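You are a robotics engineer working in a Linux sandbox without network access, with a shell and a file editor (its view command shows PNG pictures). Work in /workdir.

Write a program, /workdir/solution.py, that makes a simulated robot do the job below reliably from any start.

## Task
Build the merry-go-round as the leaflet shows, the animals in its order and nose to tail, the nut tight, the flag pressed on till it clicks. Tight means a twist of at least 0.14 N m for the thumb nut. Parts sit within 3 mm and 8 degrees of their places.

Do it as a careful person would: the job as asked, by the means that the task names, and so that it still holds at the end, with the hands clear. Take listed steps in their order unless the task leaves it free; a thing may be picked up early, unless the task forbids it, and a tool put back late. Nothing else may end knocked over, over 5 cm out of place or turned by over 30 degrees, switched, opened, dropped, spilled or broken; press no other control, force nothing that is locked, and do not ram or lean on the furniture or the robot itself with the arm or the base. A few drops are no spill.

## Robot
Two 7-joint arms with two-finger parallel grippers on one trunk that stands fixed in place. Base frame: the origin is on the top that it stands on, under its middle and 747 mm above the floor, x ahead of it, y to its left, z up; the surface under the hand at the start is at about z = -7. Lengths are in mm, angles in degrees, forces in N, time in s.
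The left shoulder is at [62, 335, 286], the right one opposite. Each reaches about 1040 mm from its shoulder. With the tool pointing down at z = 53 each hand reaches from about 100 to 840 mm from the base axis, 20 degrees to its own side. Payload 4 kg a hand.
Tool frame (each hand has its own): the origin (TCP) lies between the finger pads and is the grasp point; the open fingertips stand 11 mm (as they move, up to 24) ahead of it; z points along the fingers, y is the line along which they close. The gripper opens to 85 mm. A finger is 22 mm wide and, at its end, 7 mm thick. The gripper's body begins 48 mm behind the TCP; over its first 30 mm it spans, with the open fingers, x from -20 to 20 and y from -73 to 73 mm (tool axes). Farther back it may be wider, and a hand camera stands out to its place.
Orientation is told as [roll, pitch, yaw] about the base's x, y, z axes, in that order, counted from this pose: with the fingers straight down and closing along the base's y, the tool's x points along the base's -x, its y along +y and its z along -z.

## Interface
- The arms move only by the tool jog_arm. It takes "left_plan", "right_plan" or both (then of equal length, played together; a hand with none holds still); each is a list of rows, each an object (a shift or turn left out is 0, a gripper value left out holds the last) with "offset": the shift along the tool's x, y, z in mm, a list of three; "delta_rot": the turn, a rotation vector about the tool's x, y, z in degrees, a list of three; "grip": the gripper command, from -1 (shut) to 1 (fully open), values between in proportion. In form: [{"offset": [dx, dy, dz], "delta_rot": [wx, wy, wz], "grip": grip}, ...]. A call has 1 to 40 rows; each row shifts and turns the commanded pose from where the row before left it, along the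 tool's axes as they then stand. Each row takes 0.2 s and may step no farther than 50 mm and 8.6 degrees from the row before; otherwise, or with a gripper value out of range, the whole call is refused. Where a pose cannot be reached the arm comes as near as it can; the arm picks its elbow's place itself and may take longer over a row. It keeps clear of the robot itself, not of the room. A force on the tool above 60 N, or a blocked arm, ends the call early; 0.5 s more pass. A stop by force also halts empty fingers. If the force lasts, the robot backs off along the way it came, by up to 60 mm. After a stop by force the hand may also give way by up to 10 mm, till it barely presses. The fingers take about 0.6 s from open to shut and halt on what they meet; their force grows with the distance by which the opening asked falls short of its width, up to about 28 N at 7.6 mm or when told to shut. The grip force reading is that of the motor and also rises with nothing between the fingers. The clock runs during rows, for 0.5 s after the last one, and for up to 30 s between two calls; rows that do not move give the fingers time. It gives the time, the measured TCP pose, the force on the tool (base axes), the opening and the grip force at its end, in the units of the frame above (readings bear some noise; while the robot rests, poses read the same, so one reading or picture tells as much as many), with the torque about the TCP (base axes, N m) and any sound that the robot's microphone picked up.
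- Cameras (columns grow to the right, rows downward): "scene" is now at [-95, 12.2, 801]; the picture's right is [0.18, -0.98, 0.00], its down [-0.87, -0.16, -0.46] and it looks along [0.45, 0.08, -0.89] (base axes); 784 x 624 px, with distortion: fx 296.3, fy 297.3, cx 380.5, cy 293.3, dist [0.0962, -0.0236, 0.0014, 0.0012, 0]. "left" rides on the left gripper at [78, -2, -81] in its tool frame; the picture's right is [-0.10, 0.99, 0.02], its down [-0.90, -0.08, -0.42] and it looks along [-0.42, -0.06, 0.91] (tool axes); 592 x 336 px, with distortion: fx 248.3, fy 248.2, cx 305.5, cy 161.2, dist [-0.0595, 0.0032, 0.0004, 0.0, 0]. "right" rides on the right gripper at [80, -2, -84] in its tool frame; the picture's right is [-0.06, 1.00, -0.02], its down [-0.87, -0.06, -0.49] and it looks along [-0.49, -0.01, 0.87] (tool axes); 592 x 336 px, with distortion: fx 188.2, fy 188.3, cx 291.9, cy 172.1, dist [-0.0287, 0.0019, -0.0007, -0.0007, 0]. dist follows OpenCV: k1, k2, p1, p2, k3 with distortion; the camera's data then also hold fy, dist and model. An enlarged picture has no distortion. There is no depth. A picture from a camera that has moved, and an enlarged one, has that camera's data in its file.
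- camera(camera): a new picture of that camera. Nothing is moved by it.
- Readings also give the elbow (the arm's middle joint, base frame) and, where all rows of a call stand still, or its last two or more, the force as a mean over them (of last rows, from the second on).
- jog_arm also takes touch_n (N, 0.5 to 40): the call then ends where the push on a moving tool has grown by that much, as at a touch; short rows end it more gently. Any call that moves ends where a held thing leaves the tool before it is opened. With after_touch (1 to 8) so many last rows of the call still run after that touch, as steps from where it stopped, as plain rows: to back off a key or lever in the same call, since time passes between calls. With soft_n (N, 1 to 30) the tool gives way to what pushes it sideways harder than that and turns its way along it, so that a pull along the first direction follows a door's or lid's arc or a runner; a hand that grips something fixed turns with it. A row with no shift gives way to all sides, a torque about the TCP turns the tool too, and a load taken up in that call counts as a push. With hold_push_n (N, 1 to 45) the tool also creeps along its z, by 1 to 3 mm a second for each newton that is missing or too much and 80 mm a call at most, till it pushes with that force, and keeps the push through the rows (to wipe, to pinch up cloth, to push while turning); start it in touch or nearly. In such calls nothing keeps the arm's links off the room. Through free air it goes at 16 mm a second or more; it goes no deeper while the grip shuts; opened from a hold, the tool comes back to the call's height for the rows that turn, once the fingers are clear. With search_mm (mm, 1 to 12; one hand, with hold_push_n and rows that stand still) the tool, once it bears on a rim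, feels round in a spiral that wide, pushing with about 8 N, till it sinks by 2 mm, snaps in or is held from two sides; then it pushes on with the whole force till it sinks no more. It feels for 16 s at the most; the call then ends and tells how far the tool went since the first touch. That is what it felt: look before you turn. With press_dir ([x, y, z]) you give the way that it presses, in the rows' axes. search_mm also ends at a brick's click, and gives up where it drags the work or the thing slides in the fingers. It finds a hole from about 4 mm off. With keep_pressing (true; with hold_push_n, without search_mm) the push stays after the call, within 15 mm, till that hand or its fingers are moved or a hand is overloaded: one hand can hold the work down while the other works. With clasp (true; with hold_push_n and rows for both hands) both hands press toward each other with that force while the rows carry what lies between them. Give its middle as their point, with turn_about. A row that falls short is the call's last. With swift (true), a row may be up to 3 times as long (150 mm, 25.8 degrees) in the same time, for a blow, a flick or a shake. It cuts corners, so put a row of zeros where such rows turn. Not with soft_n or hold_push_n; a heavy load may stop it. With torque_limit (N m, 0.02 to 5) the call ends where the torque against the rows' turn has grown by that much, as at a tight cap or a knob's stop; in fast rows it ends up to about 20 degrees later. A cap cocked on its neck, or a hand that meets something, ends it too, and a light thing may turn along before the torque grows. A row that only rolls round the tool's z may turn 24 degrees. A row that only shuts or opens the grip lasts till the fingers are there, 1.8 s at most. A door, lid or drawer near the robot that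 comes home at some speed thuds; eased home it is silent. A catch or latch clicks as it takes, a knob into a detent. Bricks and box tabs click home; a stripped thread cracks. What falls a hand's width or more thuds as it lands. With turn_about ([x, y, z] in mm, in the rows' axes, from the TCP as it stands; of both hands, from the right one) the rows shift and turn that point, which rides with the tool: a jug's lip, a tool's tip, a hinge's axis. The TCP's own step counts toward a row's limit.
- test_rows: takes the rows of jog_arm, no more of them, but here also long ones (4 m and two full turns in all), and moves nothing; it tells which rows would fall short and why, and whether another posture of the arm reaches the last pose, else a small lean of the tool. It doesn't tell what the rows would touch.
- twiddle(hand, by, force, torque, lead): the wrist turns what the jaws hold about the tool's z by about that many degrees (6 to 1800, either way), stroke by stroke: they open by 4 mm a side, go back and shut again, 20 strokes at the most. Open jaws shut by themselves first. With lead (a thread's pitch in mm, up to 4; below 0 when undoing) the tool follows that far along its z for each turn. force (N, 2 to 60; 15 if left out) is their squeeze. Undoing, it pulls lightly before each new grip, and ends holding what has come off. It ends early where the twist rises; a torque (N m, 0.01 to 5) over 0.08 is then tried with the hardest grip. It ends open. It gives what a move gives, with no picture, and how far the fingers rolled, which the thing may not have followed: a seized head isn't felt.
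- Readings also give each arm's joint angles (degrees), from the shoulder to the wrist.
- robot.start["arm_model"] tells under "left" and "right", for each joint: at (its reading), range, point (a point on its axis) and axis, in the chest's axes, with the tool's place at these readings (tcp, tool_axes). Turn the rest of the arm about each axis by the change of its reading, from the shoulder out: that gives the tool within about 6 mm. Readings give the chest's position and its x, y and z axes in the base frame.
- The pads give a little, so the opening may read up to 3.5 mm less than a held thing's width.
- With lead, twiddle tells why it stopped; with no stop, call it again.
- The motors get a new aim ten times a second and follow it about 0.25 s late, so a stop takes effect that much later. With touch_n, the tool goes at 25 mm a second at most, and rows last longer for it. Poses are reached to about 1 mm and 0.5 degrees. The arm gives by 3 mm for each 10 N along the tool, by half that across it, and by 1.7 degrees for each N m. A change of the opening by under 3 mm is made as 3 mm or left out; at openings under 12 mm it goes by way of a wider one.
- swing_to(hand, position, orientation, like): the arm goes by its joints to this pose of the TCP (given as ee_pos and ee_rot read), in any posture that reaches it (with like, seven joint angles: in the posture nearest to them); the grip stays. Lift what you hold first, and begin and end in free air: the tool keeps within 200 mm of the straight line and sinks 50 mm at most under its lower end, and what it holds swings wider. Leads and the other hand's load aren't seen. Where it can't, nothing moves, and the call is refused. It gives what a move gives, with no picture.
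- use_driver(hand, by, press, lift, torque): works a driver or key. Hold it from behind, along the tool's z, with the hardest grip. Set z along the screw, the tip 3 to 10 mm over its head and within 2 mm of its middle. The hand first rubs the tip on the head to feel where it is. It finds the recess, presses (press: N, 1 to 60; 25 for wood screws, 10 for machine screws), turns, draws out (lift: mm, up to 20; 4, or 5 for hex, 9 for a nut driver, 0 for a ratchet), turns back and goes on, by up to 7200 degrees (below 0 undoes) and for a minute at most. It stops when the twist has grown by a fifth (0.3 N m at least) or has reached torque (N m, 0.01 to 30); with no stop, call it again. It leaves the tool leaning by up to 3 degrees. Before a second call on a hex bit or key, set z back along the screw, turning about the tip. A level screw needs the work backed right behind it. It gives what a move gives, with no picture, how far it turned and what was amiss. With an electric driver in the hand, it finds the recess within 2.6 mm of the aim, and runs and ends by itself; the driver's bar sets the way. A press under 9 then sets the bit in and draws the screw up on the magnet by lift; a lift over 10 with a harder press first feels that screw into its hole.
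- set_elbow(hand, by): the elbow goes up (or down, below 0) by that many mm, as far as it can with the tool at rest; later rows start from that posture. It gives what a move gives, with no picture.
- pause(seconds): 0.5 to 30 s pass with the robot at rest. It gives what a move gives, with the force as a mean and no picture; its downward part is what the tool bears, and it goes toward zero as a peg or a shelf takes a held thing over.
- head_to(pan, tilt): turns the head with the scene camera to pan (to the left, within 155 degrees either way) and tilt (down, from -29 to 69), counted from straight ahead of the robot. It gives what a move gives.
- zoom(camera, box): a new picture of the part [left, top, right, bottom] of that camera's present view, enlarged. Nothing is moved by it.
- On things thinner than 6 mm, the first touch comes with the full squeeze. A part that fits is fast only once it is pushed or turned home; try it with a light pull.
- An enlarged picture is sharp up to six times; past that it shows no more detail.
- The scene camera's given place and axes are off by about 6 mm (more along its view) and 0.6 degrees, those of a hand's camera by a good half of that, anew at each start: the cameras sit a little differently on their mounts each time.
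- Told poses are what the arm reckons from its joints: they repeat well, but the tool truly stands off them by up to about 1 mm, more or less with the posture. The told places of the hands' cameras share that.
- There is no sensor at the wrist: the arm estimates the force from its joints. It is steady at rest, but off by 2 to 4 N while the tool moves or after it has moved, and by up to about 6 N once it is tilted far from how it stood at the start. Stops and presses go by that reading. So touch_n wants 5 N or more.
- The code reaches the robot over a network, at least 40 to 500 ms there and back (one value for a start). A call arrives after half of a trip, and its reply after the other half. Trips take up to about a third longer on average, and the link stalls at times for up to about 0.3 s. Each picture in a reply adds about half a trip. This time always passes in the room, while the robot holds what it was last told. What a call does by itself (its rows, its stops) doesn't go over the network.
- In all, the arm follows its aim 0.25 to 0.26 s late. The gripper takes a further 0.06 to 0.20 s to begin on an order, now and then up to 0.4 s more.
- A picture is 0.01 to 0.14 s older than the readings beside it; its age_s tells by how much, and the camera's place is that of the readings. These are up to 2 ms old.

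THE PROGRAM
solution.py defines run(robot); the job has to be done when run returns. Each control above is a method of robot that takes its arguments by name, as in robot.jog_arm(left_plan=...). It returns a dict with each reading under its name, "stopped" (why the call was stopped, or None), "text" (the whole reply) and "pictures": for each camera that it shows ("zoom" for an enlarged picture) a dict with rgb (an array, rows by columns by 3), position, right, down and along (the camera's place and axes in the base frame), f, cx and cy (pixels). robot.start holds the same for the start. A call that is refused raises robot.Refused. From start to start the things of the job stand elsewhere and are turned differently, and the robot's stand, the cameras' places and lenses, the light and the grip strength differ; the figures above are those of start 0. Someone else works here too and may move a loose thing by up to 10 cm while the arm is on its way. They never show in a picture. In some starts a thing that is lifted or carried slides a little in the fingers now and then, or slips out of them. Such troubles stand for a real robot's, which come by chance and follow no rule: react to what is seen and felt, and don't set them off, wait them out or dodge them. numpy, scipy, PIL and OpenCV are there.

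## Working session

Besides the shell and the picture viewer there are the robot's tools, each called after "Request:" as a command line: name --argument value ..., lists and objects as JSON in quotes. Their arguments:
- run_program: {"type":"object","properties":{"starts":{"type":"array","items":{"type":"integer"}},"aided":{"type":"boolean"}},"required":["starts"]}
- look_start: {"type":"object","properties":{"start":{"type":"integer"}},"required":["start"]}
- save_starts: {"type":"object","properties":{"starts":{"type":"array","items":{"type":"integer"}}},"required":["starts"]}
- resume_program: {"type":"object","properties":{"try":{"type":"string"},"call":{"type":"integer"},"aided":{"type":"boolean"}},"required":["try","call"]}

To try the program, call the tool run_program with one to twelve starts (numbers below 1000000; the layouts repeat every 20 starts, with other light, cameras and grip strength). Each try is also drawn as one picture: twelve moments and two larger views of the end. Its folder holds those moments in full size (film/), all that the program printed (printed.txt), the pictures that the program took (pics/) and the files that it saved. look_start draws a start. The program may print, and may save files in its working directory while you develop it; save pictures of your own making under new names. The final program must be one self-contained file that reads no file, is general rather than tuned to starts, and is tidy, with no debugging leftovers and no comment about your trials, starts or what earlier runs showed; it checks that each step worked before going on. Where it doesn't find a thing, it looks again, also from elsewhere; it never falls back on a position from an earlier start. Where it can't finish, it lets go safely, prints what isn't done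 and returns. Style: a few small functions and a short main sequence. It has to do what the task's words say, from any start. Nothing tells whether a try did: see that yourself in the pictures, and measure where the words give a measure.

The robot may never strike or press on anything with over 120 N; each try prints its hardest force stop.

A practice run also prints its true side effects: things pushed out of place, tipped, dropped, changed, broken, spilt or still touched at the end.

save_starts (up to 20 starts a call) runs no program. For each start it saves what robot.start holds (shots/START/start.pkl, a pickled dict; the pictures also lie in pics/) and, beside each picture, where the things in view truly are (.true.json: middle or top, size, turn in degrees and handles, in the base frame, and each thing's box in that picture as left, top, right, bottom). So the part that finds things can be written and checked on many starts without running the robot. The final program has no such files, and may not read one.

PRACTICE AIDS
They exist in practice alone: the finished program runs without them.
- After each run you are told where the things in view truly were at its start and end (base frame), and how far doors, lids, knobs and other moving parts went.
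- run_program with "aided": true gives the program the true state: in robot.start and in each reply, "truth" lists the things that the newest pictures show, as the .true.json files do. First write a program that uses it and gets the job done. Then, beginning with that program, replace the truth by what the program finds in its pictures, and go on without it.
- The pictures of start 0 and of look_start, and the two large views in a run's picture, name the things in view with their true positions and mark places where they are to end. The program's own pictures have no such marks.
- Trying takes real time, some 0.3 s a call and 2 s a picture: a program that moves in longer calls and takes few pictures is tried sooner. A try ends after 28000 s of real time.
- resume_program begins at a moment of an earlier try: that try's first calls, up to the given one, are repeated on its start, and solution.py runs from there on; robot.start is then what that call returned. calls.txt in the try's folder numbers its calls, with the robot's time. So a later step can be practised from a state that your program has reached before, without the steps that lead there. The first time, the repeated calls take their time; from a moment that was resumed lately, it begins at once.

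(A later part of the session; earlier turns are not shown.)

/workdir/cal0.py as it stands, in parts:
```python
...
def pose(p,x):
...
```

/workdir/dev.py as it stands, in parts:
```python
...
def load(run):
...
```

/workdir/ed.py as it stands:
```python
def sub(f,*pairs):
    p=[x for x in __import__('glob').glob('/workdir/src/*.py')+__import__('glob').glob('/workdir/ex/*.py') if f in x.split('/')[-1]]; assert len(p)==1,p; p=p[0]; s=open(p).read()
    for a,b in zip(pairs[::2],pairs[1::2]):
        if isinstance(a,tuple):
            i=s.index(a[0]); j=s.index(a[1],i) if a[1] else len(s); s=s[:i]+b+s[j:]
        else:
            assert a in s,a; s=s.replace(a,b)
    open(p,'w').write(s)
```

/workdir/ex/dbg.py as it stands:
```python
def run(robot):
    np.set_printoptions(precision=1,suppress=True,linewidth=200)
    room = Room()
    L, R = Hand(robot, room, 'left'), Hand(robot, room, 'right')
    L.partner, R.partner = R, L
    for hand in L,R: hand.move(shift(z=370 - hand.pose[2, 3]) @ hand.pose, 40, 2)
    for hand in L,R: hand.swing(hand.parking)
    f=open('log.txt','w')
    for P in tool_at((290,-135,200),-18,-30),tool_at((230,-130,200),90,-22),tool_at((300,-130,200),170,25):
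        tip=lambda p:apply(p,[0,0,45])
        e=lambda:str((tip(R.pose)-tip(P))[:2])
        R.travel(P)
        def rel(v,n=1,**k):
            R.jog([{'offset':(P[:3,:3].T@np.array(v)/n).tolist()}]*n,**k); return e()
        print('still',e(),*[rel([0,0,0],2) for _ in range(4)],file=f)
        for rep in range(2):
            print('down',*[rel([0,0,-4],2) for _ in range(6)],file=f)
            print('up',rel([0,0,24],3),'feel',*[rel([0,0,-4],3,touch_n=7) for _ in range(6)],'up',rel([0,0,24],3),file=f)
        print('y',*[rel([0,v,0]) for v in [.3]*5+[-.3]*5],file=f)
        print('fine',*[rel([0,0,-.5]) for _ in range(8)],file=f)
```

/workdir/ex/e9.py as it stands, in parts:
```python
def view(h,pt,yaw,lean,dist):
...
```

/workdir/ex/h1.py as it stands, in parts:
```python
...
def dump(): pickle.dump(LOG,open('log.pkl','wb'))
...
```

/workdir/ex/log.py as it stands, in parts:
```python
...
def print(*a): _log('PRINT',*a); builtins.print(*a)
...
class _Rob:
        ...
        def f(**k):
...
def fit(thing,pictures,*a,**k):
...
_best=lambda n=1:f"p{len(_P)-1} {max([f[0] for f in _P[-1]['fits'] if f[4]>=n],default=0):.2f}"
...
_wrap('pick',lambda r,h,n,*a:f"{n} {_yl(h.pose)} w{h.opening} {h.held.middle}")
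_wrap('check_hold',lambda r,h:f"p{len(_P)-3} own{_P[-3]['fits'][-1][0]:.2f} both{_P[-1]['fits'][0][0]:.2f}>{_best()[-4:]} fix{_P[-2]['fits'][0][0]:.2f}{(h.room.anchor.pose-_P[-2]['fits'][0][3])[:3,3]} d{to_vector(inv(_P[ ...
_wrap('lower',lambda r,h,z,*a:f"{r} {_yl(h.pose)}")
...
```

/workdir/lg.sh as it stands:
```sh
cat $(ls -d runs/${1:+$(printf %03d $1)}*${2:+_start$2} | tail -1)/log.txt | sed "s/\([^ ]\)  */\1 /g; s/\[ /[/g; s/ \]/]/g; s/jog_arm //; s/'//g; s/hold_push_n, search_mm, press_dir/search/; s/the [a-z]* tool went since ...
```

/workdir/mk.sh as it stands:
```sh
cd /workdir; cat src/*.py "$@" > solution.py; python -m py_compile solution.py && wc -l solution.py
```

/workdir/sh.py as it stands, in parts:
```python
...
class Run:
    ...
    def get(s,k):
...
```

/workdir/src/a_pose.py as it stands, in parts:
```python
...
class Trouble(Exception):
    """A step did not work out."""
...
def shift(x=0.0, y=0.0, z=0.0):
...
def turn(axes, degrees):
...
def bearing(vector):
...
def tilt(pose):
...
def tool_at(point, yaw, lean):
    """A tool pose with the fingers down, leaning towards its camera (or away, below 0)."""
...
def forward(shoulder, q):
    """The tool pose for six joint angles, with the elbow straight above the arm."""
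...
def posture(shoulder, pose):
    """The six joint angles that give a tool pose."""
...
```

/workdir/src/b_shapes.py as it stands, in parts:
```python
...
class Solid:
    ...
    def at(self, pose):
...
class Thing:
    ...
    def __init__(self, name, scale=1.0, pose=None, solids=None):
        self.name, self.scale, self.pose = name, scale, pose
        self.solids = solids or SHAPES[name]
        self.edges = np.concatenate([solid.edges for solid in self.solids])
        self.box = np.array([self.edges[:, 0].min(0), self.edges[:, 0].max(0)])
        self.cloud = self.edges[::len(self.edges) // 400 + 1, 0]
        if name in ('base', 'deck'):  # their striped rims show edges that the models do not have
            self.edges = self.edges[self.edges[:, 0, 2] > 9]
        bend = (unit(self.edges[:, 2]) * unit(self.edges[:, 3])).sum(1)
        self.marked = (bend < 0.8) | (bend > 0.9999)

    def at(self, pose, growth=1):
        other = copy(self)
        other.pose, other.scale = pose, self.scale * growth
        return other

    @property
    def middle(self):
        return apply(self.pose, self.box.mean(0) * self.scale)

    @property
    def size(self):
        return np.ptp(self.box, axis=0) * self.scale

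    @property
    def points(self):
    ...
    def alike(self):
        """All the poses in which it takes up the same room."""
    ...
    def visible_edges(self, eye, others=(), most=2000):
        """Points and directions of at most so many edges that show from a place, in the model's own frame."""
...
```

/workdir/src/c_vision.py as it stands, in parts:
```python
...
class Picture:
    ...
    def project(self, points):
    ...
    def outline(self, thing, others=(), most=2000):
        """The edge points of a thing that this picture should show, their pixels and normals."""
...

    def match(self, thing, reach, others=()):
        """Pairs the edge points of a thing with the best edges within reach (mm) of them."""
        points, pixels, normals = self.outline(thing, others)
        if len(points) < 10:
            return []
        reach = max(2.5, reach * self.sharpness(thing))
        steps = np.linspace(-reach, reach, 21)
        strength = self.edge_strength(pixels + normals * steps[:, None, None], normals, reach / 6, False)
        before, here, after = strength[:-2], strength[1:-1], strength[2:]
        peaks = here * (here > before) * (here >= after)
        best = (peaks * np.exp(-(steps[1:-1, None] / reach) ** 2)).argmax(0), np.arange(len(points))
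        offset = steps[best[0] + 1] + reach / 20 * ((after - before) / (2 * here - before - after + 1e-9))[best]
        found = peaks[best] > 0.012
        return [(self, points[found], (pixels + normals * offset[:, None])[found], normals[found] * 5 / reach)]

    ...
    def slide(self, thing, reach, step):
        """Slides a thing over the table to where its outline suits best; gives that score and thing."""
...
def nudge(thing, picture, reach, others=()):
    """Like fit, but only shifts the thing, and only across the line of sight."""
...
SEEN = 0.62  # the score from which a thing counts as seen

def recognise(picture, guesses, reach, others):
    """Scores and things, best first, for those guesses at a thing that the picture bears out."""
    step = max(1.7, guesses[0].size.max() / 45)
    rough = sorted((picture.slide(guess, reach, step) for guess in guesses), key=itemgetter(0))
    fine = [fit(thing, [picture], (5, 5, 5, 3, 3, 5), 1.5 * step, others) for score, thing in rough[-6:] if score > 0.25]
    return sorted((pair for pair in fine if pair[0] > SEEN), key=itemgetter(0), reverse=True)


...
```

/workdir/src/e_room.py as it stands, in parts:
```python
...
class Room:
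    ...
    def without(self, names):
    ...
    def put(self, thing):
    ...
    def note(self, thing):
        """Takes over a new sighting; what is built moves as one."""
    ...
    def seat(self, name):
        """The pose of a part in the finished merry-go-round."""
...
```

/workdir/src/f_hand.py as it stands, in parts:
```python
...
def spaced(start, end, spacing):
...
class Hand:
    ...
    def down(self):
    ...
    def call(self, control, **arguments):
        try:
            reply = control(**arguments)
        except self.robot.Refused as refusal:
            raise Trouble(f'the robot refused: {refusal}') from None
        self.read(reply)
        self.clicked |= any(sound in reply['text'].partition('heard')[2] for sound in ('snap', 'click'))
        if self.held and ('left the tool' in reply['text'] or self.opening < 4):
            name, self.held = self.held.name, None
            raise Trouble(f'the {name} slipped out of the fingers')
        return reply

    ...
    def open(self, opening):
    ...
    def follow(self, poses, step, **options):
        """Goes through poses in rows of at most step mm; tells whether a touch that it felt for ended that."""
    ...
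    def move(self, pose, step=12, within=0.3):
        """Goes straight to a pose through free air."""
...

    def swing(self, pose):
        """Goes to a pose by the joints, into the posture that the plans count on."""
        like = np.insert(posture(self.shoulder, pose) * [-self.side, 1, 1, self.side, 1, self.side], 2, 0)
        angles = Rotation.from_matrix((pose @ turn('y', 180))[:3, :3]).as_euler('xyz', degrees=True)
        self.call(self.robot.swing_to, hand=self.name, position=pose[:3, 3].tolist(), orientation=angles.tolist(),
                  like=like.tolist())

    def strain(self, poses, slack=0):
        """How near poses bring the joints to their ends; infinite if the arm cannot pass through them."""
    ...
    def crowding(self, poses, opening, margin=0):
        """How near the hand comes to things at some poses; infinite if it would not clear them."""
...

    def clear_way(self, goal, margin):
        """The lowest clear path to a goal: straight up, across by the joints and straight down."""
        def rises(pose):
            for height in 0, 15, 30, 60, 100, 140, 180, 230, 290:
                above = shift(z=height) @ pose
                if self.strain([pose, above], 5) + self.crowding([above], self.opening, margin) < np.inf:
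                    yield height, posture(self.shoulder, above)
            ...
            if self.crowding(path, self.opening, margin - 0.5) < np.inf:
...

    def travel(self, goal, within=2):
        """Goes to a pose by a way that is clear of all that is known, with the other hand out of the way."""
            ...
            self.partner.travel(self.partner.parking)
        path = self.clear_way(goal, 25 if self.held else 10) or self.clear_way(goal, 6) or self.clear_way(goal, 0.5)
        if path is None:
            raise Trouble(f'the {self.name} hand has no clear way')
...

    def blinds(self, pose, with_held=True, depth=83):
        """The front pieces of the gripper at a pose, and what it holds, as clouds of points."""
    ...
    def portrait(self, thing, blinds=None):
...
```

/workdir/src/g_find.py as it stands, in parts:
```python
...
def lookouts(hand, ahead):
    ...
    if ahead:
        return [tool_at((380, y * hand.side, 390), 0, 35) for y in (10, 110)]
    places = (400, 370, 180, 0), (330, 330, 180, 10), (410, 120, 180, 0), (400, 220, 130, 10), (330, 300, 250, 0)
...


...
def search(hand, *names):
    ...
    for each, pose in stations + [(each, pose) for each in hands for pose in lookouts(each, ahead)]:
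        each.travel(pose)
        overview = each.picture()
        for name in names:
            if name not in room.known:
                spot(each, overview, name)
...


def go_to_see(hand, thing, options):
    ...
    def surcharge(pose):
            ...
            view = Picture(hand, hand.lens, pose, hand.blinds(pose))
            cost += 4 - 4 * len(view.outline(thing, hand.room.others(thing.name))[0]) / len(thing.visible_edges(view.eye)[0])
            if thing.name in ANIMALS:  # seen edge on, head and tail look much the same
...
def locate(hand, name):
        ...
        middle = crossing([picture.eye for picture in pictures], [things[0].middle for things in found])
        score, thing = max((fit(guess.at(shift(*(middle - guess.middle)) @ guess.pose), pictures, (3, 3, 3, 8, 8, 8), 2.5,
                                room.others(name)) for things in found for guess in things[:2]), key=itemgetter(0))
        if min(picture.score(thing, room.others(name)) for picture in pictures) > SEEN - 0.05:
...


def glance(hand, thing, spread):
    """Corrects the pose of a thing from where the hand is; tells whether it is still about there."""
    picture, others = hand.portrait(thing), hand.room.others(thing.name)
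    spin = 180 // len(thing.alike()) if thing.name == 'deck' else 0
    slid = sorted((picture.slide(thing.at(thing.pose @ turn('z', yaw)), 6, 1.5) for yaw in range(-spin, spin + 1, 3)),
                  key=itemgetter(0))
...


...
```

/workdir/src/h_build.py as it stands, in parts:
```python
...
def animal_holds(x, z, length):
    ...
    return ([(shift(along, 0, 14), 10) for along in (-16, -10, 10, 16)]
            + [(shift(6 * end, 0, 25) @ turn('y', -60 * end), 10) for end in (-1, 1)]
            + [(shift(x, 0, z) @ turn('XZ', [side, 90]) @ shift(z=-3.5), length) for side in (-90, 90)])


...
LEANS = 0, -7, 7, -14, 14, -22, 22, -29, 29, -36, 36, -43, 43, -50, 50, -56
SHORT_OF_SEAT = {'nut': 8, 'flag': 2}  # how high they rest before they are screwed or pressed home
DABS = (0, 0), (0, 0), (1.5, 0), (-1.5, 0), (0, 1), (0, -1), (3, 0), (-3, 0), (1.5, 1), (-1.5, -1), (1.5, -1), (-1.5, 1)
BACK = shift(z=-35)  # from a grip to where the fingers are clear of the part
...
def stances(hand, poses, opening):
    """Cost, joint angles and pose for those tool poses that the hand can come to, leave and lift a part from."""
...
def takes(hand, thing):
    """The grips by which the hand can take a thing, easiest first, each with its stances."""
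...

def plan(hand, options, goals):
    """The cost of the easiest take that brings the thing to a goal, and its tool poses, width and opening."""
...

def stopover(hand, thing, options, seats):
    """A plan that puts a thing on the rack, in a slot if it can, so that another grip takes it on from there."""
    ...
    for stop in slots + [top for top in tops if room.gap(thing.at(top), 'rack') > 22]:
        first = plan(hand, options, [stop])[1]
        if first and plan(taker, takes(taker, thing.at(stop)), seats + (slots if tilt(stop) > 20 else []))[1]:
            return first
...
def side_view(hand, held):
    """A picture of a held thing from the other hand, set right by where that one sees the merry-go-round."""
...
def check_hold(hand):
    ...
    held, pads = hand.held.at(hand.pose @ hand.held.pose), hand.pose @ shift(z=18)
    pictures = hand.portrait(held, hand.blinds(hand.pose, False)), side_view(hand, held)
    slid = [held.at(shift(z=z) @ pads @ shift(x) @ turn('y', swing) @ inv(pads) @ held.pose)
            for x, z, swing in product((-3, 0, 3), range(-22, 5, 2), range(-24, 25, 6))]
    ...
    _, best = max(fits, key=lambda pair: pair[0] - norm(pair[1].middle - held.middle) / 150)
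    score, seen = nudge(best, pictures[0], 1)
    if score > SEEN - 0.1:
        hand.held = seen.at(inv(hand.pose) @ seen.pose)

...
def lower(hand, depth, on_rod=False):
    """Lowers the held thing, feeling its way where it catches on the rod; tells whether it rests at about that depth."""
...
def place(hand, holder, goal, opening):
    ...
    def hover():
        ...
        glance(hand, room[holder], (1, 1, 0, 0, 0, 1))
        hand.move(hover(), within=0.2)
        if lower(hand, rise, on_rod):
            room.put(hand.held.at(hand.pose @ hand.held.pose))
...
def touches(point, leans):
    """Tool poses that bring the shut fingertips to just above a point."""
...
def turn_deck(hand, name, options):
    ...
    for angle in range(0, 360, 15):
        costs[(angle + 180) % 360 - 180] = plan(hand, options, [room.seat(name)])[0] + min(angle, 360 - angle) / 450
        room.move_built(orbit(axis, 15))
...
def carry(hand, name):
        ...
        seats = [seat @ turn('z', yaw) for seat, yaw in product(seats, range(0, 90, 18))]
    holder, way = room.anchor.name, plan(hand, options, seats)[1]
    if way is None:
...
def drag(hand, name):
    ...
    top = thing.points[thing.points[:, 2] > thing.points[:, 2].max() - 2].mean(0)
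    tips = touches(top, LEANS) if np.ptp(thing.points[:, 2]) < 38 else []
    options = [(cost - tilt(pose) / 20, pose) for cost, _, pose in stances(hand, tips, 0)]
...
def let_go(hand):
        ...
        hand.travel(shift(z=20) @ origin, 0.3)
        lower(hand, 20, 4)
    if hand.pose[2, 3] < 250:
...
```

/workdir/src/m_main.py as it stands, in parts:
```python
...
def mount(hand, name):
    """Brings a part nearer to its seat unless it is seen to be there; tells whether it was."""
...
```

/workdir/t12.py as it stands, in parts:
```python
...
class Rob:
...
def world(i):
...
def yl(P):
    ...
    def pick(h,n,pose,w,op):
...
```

```bash
cd /workdir && X=zzz bash lg.sh 29 3 | head -40; X=zzz bash lg.sh 29 6 | grep -n -B6 -A6 "slipped" | head -60;  X=zzz bash lg.sh 29 4 | grep -n -B6 -A3 "slipped" | head -30
```

```text
10 #5 swing_to [position, orientation, like] [399.7 369.6 350.3] F [0.6 -0.2 0.7] w 85.1 
19 #7 swing_to [position, orientation, like] [399.3 -369.9 349.7] F [1 1.7 -1] w 85.1 
26 spot r leaflet p6 0.00 NO
28 spot r leaflet p11 0.38 NO
44 spot l leaflet p15 0.89 [502.4 27.6 124.3] y-2 t2.6 err[-22.6 -13.4 -0.7] y-97 t0
55 spot r base p17 0.95 [239.7 59.7 68.6] y-4 t0.3 err[0.7 -0.3 2.6] y-92 t0
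58 look base (-179, 15) p18 0.86 [238.3 60.7 67.5] y-1 t0.3 err[-0.7 0.7 1.5] y-92 t0
66 #36 set_elbow [by] [368.9 81.9 179.3] F [0.4 0.7 2.2] w 85.1 
66 look base (-60, -40) p19 0.90 [238.1 59 66.2] y-1 t0.4 err[-0.9 -1 0.2] y-92 t0
70 look base (20, 0) p20 0.84 [237.4 59.7 66.8] y-1 t0.3 err[-1.6 -0.3 0.8] y-92 t0
74 #41 set_elbow [by] [289.4 -89.9 164.6] F [0.1 1.8 0.5] w 85.1 
74 look base (0, -40) p21 0.90 [238.3 60.4 68.1] y-1 t0.3 err[-0.7 0.4 2.1] y-92 t0
78 look base (-59, 0) p22 0.86 [238 59.4 67] y-1 t0.3 err[-1 -0.6 1] y-92 t0
81 look base (-79, -40) p23 0.91 [237.7 58.9 66.5] y-1 t0.3 err[-1.3 -1.1 0.5] y-92 t0
88 #48 set_elbow [by] [337.5 182.2 166] F [1.3 1 -0.7] w 85.1 
88 look base (159, 15) p24 0.89 [240.2 59.2 66.6] y-1 t0.3 err[1.2 -0.8 0.6] y-92 t0
98 #51 set_elbow [by] [182.8 -88.2 165.1] F [0.8 0.1 2.1] w 85.1 
98 look base (-40, -40) p25 0.84 [238.5 60.4 68.3] y-2 t0.5 err[-0.5 0.4 2.3] y-92 t0
98 calibrate right s=0.926 table -8.4 [238.6 60 66.2] y-2 t0.0 err[-0.4 0 0.2] y-92 t0
98 note_tub [array([470., 988., 834., 1318]), [566.0, 448.0, 37.0], [315.0, 249.0, 90.0]]
102 spot r leaflet p31 0.00 [502.4 27.6 124.3] y-2 t2.6 err[-22.6 -13.4 -0.7] y-97 t0
105 spot r leaflet p40 0.00 [502.4 27.6 124.3] y-2 t2.6 err[-22.6 -13.4 -0.7] y-97 t0
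105 read_leaflet TROUBLE the leaflet cannot be read
105 PRINT Stopped: the leaflet cannot be read.
105 END cpu 7 pics 45 calls 73
102-436 look deck (120, 30) p81 0.94 [138.3 141 32] y-130 t0.0 err[0.3 -0 -1] y-131 t0
103-436 locate deck p81 0.93 [138.3 140.6 32.5] y-41 t0.0 err[0.3 -0.4 -0.5] y-131 t0
104-446 glance horse True p82 0.89 d[0.4 0 -0] y-176.6
105-452 #200 [touch_n] [334.4 -145 42.4] F [-0.7 -2.1 -1] w 24.0 
106-453 pick horse (-176, 0) w9.6 [-10.8 -0.6 17.4]
107-461 glance rack True p83 0.91 d[-1.4 -1 0] y3.6
108:463 travel TROUBLE the horse slipped out of the fingers
109:463 place TROUBLE the horse slipped out of the fingers
110:463 PRINT Trying again: the horse slipped out of the fingers.
111-465 spot r horse p88 0.00 NO
112-465 spot l horse p93 0.32 NO
113-485 spot r horse p98 -0.06 NO
114-491 spot r horse p103 0.00 NO
115-498 spot r horse p108 0.00 [366.1 -143.7 16.8] y-170 t55.7 err[4.1 0.3 -3.2] y-170 t112
116-506 spot r horse p114 0.37 NO
233-1126 locate roof p146 0.96 [275.3 370.1 24.2] y1 t0.5 err[0.3 0.1 1.2] y40 t0
234-1126 is_seated roof False [-8.3 365.3 -101.4 0.2 0.5 4.9]
235-1137 glance roof True p147 0.98 d[-0.8 -0.1 0] y0.7
236-1145 #439 [touch_n] [276.8 370.1 55.9] F [1.1 0.1 -0.8] w 45.8 
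237-1146 pick roof (24, -22) w31.1 [-9.9 0.7 30.3]
238-1154 #441 [] [277 370.3 123.4] F [0.9 0.1 -0.4] w 0.0 : the held thing left the tool
239:1154 travel TROUBLE the roof slipped out of the fingers
240:1154 place TROUBLE the roof slipped out of the fingers
241:1154 PRINT Trying again: the roof slipped out of the fingers.
242-1157 spot l roof p149 0.97 [275.9 366 24.9] y0 t0.1 err[-0.1 -0 1.9] y39 t0
243-1164 look roof (160, 15) p150 0.94 [276.6 366 24.4] y-0 t0.4 err[0.6 0 1.4] y39 t0
244-1168 look roof (99, 15) p151 0.96 [276 365.9 24.1] y-2 t0.4 err[-0 -0.1 1.1] y39 t0
```

```bash
cd /workdir && cp -r src src_bak_ctx9 && cat > e1.py <<'EOF'
from ed import sub
sub('b_shapes',
'''        self.name, self.scale, self.pose = name, scale, pose
''','''        self.name, self.scale, self.pose, self.tumbled = name, scale, pose, False
''',
'''    @property
    def middle(self):''','''    def turned(self, rotation):
        return self.at(shift(*self.middle) @ rotation @ shift(*-self.middle) @ self.pose)

    def centred(self, point):
        return self.at(shift(*(point - self.middle)) @ self.pose)

    @property
    def middle(self):''')
sub('c_vision',
'''    def match(self, thing, reach''','''    def share(self, thing, others=()):
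        """How much of a thing's outline is neither hidden nor outside the picture."""
        return len(self.outline(thing, others)[0]) / max(1, len(thing.visible_edges(self.eye)[0]))

    def match(self, thing, reach''',
'''def recognise(picture, guesses, reach, others):''','''def tumbles(picture, thing, reach):
    """The likeliest poses of a thing that may lie any way up."""
    ways = [turn('ZXY', [yaw, roll, pitch]) for roll, step in zip(range(-90, 91, 30), (360, 60, 36, 30, 36, 60, 360))
            for yaw, pitch in product(range(0, 360, 20), range(0, 360, step))]
    tweaks = [turn('xyz', angles) for angles in product((-10, 0, 10), repeat=3)]
    step = max(3, thing.size.max() / 25)
    rough = sorted((picture.slide(thing.turned(way), reach, step) for way in ways), key=itemgetter(0))
    return [max((picture.slide(guess.turned(tweak), step, step / 2) for tweak in tweaks), key=itemgetter(0))[1]
            for _, guess in rough[-20:]]


def recognise(picture, guesses, reach, others):''',
'''    step = max(1.7, guesses[0].size.max() / 45)
''','''    if guesses[0].tumbled:
        guesses = guesses + tumbles(picture, guesses[0].centred(np.mean([guess.middle for guess in guesses], 0)), reach)
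    step = max(1.7, guesses[0].size.max() / 45)
''')
sub('f_hand',
'''            name, self.held = self.held.name, None
            raise Trouble(f'the {name} slipped out of the fingers')''',
'''            lost = self.room[self.held.name]
            lost.pose, lost.tumbled, self.held = self.pose @ self.held.pose, True, None
            raise Trouble(f'the {lost.name} slipped out of the fingers')''',
'''    def swing(self, pose):''','''    def sink(self, pose):
        """Goes down to a pose in steps. The joints stick a little, so each step takes out only part of the error."""
        for height in np.linspace(self.pose[2, 3], pose[2, 3], 7)[1:]:
            self.follow([shift(*(pose - self.pose)[:2, 3] / 3, height - self.pose[2, 3]) @ self.pose], 3)

    def rise(self):
        self.follow([shift(z=370 - self.pose[2, 3]) @ self.pose], 40)

    def swing(self, pose):''',
('    def clear_way(self, goal, margin):','    def travel('),
'''    def clear_way(self, goal):
        """The lowest clear path to a goal: straight up, across by the joints and straight down."""
        def rises(pose, margin):
            for height in 0, 15, 30, 60, 100, 140, 180, 230, 290:
                above = shift(z=height) @ pose
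                if self.strain([pose, above], 5) + self.crowding([above], self.opening, margin) < np.inf:
                    yield height, posture(self.shoulder, above)

        for margin in 25 if self.held else 10, 6, 0.5:
            ends = product(rises(self.pose, margin), rises(goal, margin))
            for (_, start), (_, end) in sorted(ends, key=lambda pair: pair[0][0] + pair[1][0]):
                start[5] += 360 * round((self.joints[6] * self.side - start[5]) / 360)  # the wrist may be past half a turn
                path = [forward(self.shoulder, joints) for joints in spaced(start, end, 2.2)]
                if self.crowding(path, self.opening, margin - 0.5) < np.inf:
                    return path

''',
'''        path = self.clear_way(goal, 25 if self.held else 10) or self.clear_way(goal, 6) or self.clear_way(goal, 0.5)
''','''        path = self.clear_way(goal)
        if path is None:
            self.rise()
            self.swing(self.parking)
            path = self.clear_way(goal)
''')
sub('g_find',
'''        return [tool_at((380, y * hand.side, 390), 0, 35) for y in (10, 110)]''',
'''        return [tool_at((270, y * hand.side, 410), 0, lean) @ shift(*-hand.mount[:3, 3])
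                for y, lean in product((10, 110, -70), (17, 35))]''',
'''        each.travel(pose)
        overview''','''        each.travel(pose)
        if not each.held and pose[2, 3] > 240:
            each.open(85)
        overview''',
'''            cost += 4 - 4 * len(view.outline(thing, hand.room.others(thing.name))[0]) / len(thing.visible_edges(view.eye)[0])''',
'''            cost += 4 - 4 * view.share(thing, hand.room.others(thing.name))''',
'''        score, thing = max((fit(guess.at(shift(*(middle - guess.middle)) @ guess.pose), pictures, (3, 3, 3, 8, 8, 8), 2.5,
                                room.others(name)) for things in found for guess in things[:2]), key=itemgetter(0))''',
'''        score, thing = max((fit(guess.centred(middle), pictures, (3, 3, 3, 8, 8, 8), 2.5, room.others(name))
                            for things in found for guess in things[:2]), key=itemgetter(0))''',
('    slid = sorted((picture.slide(thing.at(thing.pose @ turn','    if score > SEEN - 0.1:\n        hand.room.note(seen)'),
'''    slid = sorted((picture.slide(thing.at(thing.pose @ turn('z', yaw)), 6, 1.5) for yaw in range(-spin, spin + 1, 3)), key=merit)
    score, seen = max((fit(guess, [picture], spread, 2, others) for _, guess in [(0, thing)] + slid[-3:]), key=merit)
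''',
'''    picture, others = hand.portrait(thing), hand.room.others(thing.name)
''','''    def merit(pair):
        return pair[0] - abs(bearing((inv(thing.pose) @ pair[1].pose)[:, 0])) / 2000

    picture, others = hand.portrait(thing), hand.room.others(thing.name)
''')
sub('h_build',
'''            + [(shift(6 * end, 0, 25) @ turn('y', -60 * end), 10) for end in (-1, 1)]''',
'''            + [(shift(z=28.5) @ turn('y', pitch) @ shift(z=-7), 10) for pitch in (-120, -60, 60, 120)]''',
'DABS = (0, 0), (0, 0), (1.5, 0), (-1.5, 0), (0, 1), (0, -1), (3, 0), (-3, 0), (1.5, 1), (-1.5, -1), (1.5, -1), (-1.5, 1)',
'DABS = (0, 0), (0, 0), (0, 0.8), (0, -0.8), (1.3, 0), (-1.3, 0), (1.3, 1), (-1.3, -1), (1.3, -1), (-1.3, 1), (2.8, 0), (-2.8, 0)',
('def plan(hand, options, goals):','def stopover('),
'''def plan(hand, name, options, goals):
    """The cost of the easiest take that brings a thing to a goal, and its tool poses, width and opening."""
    best = np.inf, None
    with hand.room.without([name]):
        for cost, grip, width, opening, picks in options:
            for end in stances(hand, [goal @ grip for goal in goals if cost + 1 < best[0]], opening):
                total, start = min(((cost + pick[0] + end[0] + abs(pick[1] - end[1]).max() / 120, pick[2]) for pick in picks),
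                                   key=itemgetter(0))
                if total < best[0] and hand.crowding([end[2]], width) < np.inf:
                    best = total, (start, end[2], width, opening)
    return best


''',
'plan(hand, options, [stop])','plan(hand, thing.name, options, [stop])',
'plan(taker, takes(','plan(taker, thing.name, takes(',
'plan(hand, options, [room.seat(name)])','plan(hand, name, options, [room.seat(name)])',
'plan(hand, options, seats)','plan(hand, name, options, seats)',
'''    pictures = hand.portrait(held, hand.blinds(hand.pose, False)), side_view(hand, held)
''','''    own, side = hand.portrait(held, hand.blinds(hand.pose, False)), side_view(hand, held)
    pictures = [own, side] if side.share(held, hand.room.others()) > 0.35 else [own]
''',
'nudge(best, pictures[0], 1)','nudge(best, own, 1)',
'''        hand.move(hover(), within=0.2)
        if lower(hand, rise, on_rod):''','''        hand.travel(hover(), 0.4)
        hand.sink(shift(z=-15) @ hover())
        if lower(hand, rise - 15, on_rod):''',
'''tips = touches(top, LEANS) if np.ptp(thing.points[:, 2]) < 38 else []''',
'''tips = touches(top, LEANS) if thing.size[2] < 38 or tilt(thing.alike()[0]) > 20 else []''',
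'''        lower(hand, 20, 4)''','''        lower(hand, 20)''')
sub('m_main','''        hand.move(shift(z=370 - hand.pose[2, 3]) @ hand.pose, 40, 2)''','''        hand.rise()''')
sub('log.py',"""both{_P[-1]['fits'][0][0]:.2f}>{_best()[-4:]} fix""","""both{_P[-3]['fits'][0][0]:.2f}>{max(f[0] for f in _P[-3]['fits'][:-1]):.2f}/{_P[-3]['fits'][0][4]} fix""")
EOF
python e1.py && bash mk.sh ex/log.py; cat dev.py | head -30; cat t12.py
```

```text
1460 solution.py
import pickle,glob,time,sys
for f in sorted(glob.glob('/workdir/src/*.py')): exec(compile(open(f).read(),f,'exec'))
from mont import mont
np.set_printoptions(precision=2,suppress=True,linewidth=200)
class H: pass
def load(run):
    L=pickle.load(open(run+'/log.pkl','rb')); meta=L[0]; hands={}
    for n in ('left','right'):
        h=hands[n]=H(); h.name=n; h.mount=meta['mount'][n]; h.mount[:3,:3]=Rotation.from_matrix(h.mount[:3,:3]).as_matrix(); h.told=h.mount
        h.grey=np.median([p for p in L[1:] if p['hand']==n and p['tag']=='wide'][-1]['rgb'][:200,150:450].reshape(-1,3),0)
    P=[]
    for p in L[1:]:
        h=hands[p['hand']]; h.pose,h.opening=p['tool'],p['w']; q=Picture(h,p); q.tag=p['tag']; q.raw=p['rgb']; P.append(q)
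    return meta['truth'],hands,P
RUNS=sorted(glob.glob('/workdir/runs/01[67]_*'),key=lambda r:int(r.split('start')[1]))
def draw(p,*things,others=(),k=1):
    im=np.uint8(np.clip(p.rgb[...,::-1]*140*(.6+.4*p.clear[...,None])+30*(1-p.clear[...,None]),0,255)); im=cv2.resize(im,None,fx=k,fy=k,interpolation=cv2.INTER_CUBIC)
    for t in things:
        for u in p.outline(t,others)[1]: cv2.circle(im,tuple(np.int32(((u+.5)*k-.5)*8)),8,(255,255,0),-1,cv2.LINE_AA,3)
    return np.ascontiguousarray(im[::-1,::-1])
def profile(pairs_,reach=1.0):
    """per-circle offsets of lathe vertices"""
    acc={}
    for p,t,*o in pairs_:
        _,pts,pix,n=p.match(t,reach,*o); n=unit(n); pr=lambda q:p.project(apply(t.pose,q*t.scale)); u=pr(pts)
        e=((pix-u)*n).sum(1); jr=((pr(pts+unit(pts*[1,1,0]))-u)*n).sum(1); jz=((pr(pts+[0,0,1])-u)*n).sum(1); k=p.sharpness(t)
        for q,a,b,c in zip(pts,jr,jz,e):
            key=complex(round(np.hypot(*q[:2]),2),round(q[2],2))
            if abs(t.solids[0].outline-key).min()<.02: acc.setdefault(key,[]).append((a/k,b/k,c/k))
    for key,v in sorted(acc.items(),key=lambda kv:(kv[0].imag,kv[0].real)):
# offline planner test with true poses
from dev import *
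from tr import truth
class Rob:
    Refused=KeyError
    def __init__(s,i): s.start=pickle.load(open(f'shots/{i}/start.pkl','rb'))
    def camera(s,camera): return s.start
def world(i):
    T={k.split()[-1]:v for k,v in truth(i).items()}; room=Room(); rob=Rob(i)
    s=T['rack']['size'][0]/280; b=T['base']; room.measure(Thing('base',s,shift(*b['centre'][:2],b['foot_top_z'][0])))
    for n in SHAPES:
        if n in T and n!='base':
            t=T[n]; R=turn('z',t['yaw']+90*(n in('rack','leaflet')))
            if n=='flag': R=turn('ZYZ',[t['yaw']-91,t['tilt'],76])
            P=shift(*(t['centre']-apply(R,room[n].box.mean(0)*room[n].scale)))@R
            if n=='leaflet': P=shift(*t['centre'])@R@shift(-95,0,-132.5)
            if n in RINGS: P[2,3]=room.ground(P[:3,3],n) if t['foot_top_z'][0]<room.table+3 else room.table+14*s
            if n=='rack': P[2,3]=room.table
            room.note(room[n].at(P))
    x=max(420,max(room["deck"].middle[0],room["roof"].middle[0])+85); room.fixtures.append(Thing('tub',1,shift(x+150,b['centre'][1]+420,room.table),[block(300,340,100,shift(z=100))]))
    L,R=Hand(rob,room,'left'),Hand(rob,room,'right'); L.partner,R.partner=R,L; L.grey=R.grey=128
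    for h in L,R: h.pose=h.parking=post(h)
    return room,L,R
def yl(P):
    y=bearing(P[:,1])-90; return int((y+180)%360-180),int(round(np.degrees(np.arctan2(-P[2,0],-P[2,2]))))
if __name__=='__main__':
  for i in map(int,sys.argv[1:]):
    room,L,R=world(i); room.order=['horse','elephant','parrot','fish']; o=[]; t0=time.time()
    def way(h,P):
        h.joints=[0]*6+[posture(h.shoulder,h.pose)[5]*h.side]
        return next((('' if k==0 else f' m{m}') for k,m in enumerate((25 if h.held else 10,6,.5)) if h.clear_way(P,m)),' NOWAY')
    def pick(h,n,pose,w,op):
        h.opening=op; o.append(f"{n[:4]} {yl(pose)}{'t' if op-w<10 else ''}{way(h,pose@BACK)}"); h.pose=pose; h.opening=w
        h.held=room[n].at(inv(pose)@room[n].pose); o[-1]+=f'x{h.held.middle[0]:.0f}' if n in ANIMALS else h.name[0]; room.known.discard(n)
    def place(h,holder,goal,op):
        rise=30 if holder=='rack' or h.held.name in ANIMALS else room.table+161*h.held.scale+20-goal[2,3]
        P=goal@inv(h.held.pose); global done
        o[-1]+=f">{yl(P)}{' RACK' if holder=='rack' else ''}{way(h,shift(z=rise)@P)}"; room.note(h.held.at(goal)); h.held=None; h.pose=P@BACK; done=holder!='rack'
    def stroke(h,n,P):
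        h.opening=0; h.pose=h.parking; o.append(f"STROKE{h.name[0]} {_yl(P[0])}>{_yl(P[-1])}{len(P)}{way(h,P[0]@BACK)}")
        if n!='deck': room.note(room[n].at(P[-1]@inv(P[0])@room[n].pose))
    _yl=yl
    import dev; dev.pick,dev.place,dev.stroke,dev.locate=pick,place,stroke,lambda *a:0
    for n in ['collar','deck',*room.order,'column','roof','nut','flag']:
        if n not in room.known: continue
        for k in range(4):
            try:
                h=nearer_hand(R,n); done=False
                if not any(m(e,n) for m,e in product((carry,drag),(h,h.partner))): raise Trouble(n)
                if done: break
            except Trouble as e: o.append('!!'+str(e)); room.note(room[n].at(room.seat(n))); break
        if n=='nut': room.note(room[n].at(room.seat(n)))
        room.count_built(n,True)
    print(i,' | '.join(o).replace(', ',','),int(time.time()-t0),flush=True)
```

```bash
cd /workdir && cat > e2.py <<'EOF'
from ed import sub
sub('b_shapes','self.name, self.scale, self.pose, self.tumbled = name, scale, pose, False','self.name, self.scale, self.pose = name, scale, pose')
sub('c_vision',('def recognise(picture, guesses, reach, others):','def crossing'),
'''def recognise(room, picture, guesses, reach):
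    """Scores and things, best first, for those guesses at a thing that the picture bears out."""
    first = guesses[0]
    if first.name in room.fallen:
        guesses = guesses + tumbles(picture, first.centred(np.mean([guess.middle for guess in guesses], 0)), reach)
    step, others = max(1.7, first.size.max() / 45), room.others(first.name)
    rough = sorted((picture.slide(guess, reach, step) for guess in guesses), key=itemgetter(0))
    fine = [fit(thing, [picture], (5, 5, 5, 3, 3, 5), 1.5 * step, others) for score, thing in rough[-6:] if score > 0.25]
    return sorted((pair for pair in fine if pair[0] > SEEN), key=itemgetter(0), reverse=True)


''')
sub('e_room','self.known, self.built, self.order = set(), ','self.known, self.fallen, self.built, self.order = set(), set(), ')
sub('f_hand',('            lost = self.room[self.held.name]','        return reply'),
'''            lost, self.held = self.held, None
            self.room[lost.name].pose = self.pose @ lost.pose
            self.room.fallen.add(lost.name)
            raise Trouble(f'the {lost.name} slipped out of the fingers')
''')
sub('g_find','recognise(picture, guesses, reach, room.others(name))','recognise(room, picture, guesses, reach)',
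'recognise(picture, [thing, *room.guesses(picture, name, patch)], 14, room.others(name))','recognise(room, picture, [thing, *room.guesses(picture, name, patch)], 14)',
'''    raise Trouble('not found: ' + ', '.join(name for name in names if name not in room.known))''',
'''    room.fallen |= set(names) - room.known
    raise Trouble('not found: ' + ', '.join(set(names) - room.known))''')
sub('h_build','tilt(thing.alike()[0]) > 20','abs(thing.pose[2, 2]) < 0.94',
'''            stroke(hand, name, [pose, move @ pose])
''','''            room.fallen.add(name)
            stroke(hand, name, [pose, move @ pose])
''')
EOF
python e2.py && bash mk.sh ex/log.py
sed -i "s/return next((('' if k==0.*/return '' if h.clear_way(P) else ' NOWAY'/" t12.py
cat > t29.py <<'EOF'
from sh import *
r=Run(29,6); n=0
for k in range(85,200):
    d=r.P[k]
    if 'horse' not in d['truth'] or d['stack'][-1] not in('look','spot'): continue
    p=r.get(k); c=np.array(d['truth']['horse']['centre']); u=p.project(c)
    if norm(u-[296,168])>90: continue
    room=p.hand.room; room.fallen.add('horse'); t0=time.time()
    s=p.eye-c; sp=c+s*(room.table+30-c[2])/s[2]+[3,-3,0]
    F=recognise(room,p,list(room.guesses(p,'horse',sp)),14)
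    print(k,d['stack'][-1],[(round(float(s),2),int(tilt(t.pose)),int(bearing(t.pose[:,2]))) for s,t in F],F and F[0][1].middle-c,int(time.time()-t0),flush=True); n+=1
    if n>9: break
pickle.dump(F[0][1].centred(c).pose,open('/tmp/horse.pkl','wb'))
EOF
python t29.py
cat > t30.py <<'EOF'
from t12 import *
import dev
room,L,R=world(6); room.order=['horse','elephant','parrot','fish']
from sh import Run
p=Run(29,6).get(120); 
for n in p.hand.room.known: room.put(p.hand.room[n])
room.built=p.hand.room.built
room.note(room['horse'].at(pickle.load(open('/tmp/horse.pkl','rb'))))
def pick(h,n,pose,w,op): print('pick',h.name,yl(pose),w,op); h.held=room[n].at(inv(pose)@room[n].pose)
def place(h,holder,goal,op): print('place',holder,yl(goal@inv(h.held.pose)),tilt(goal)); room.note(h.held.at(goal)); h.held=None
def stroke(h,n,P): print('stroke',n,yl(P[0]))
dev.pick,dev.place,dev.stroke,dev.locate=pick,place,stroke,lambda *a:0
for k in range(2):
    t0=time.time(); print(any(m(e,'horse') for m,e in product((carry,drag),(R,L))),time.time()-t0)
EOF
python t30.py
```

```text
1464 solution.py
95 spot [(0.81, 111, 8)] [-0.18  0.48 -1.31] 2
100 spot [] [] 3
107 spot [(0.95, 110, 9), (0.76, 28, 10), (0.76, 12, 10), (0.76, 54, 10), (0.75, 57, 9), (0.69, 20, -170)] [-0.09 -0.38  0.57] 2
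109 look [(0.82, 112, 9)] [ 0.17 -0.04 -0.41] 2
111 spot [(0.82, 111, 9)] [ 0.06 -0.13 -0.52] 3
117 spot [(0.8, 107, 19), (0.8, 109, 14), (0.78, 109, 17)] [  3.56 -27.53 -14.13] 2
118 spot [(0.78, 108, 17), (0.78, 108, 17), (0.76, 109, 18)] [  3.88 -30.73 -14.52] 2
121 spot [] [] 2
123 spot [] [] 3
126 spot [(0.81, 111, 9)] [-0.45 -0.48 -0.98] 2
stroke horse (-80, 0)
True 3.7077507972717285
stroke horse (-80, 0)
True 3.6443111896514893
```

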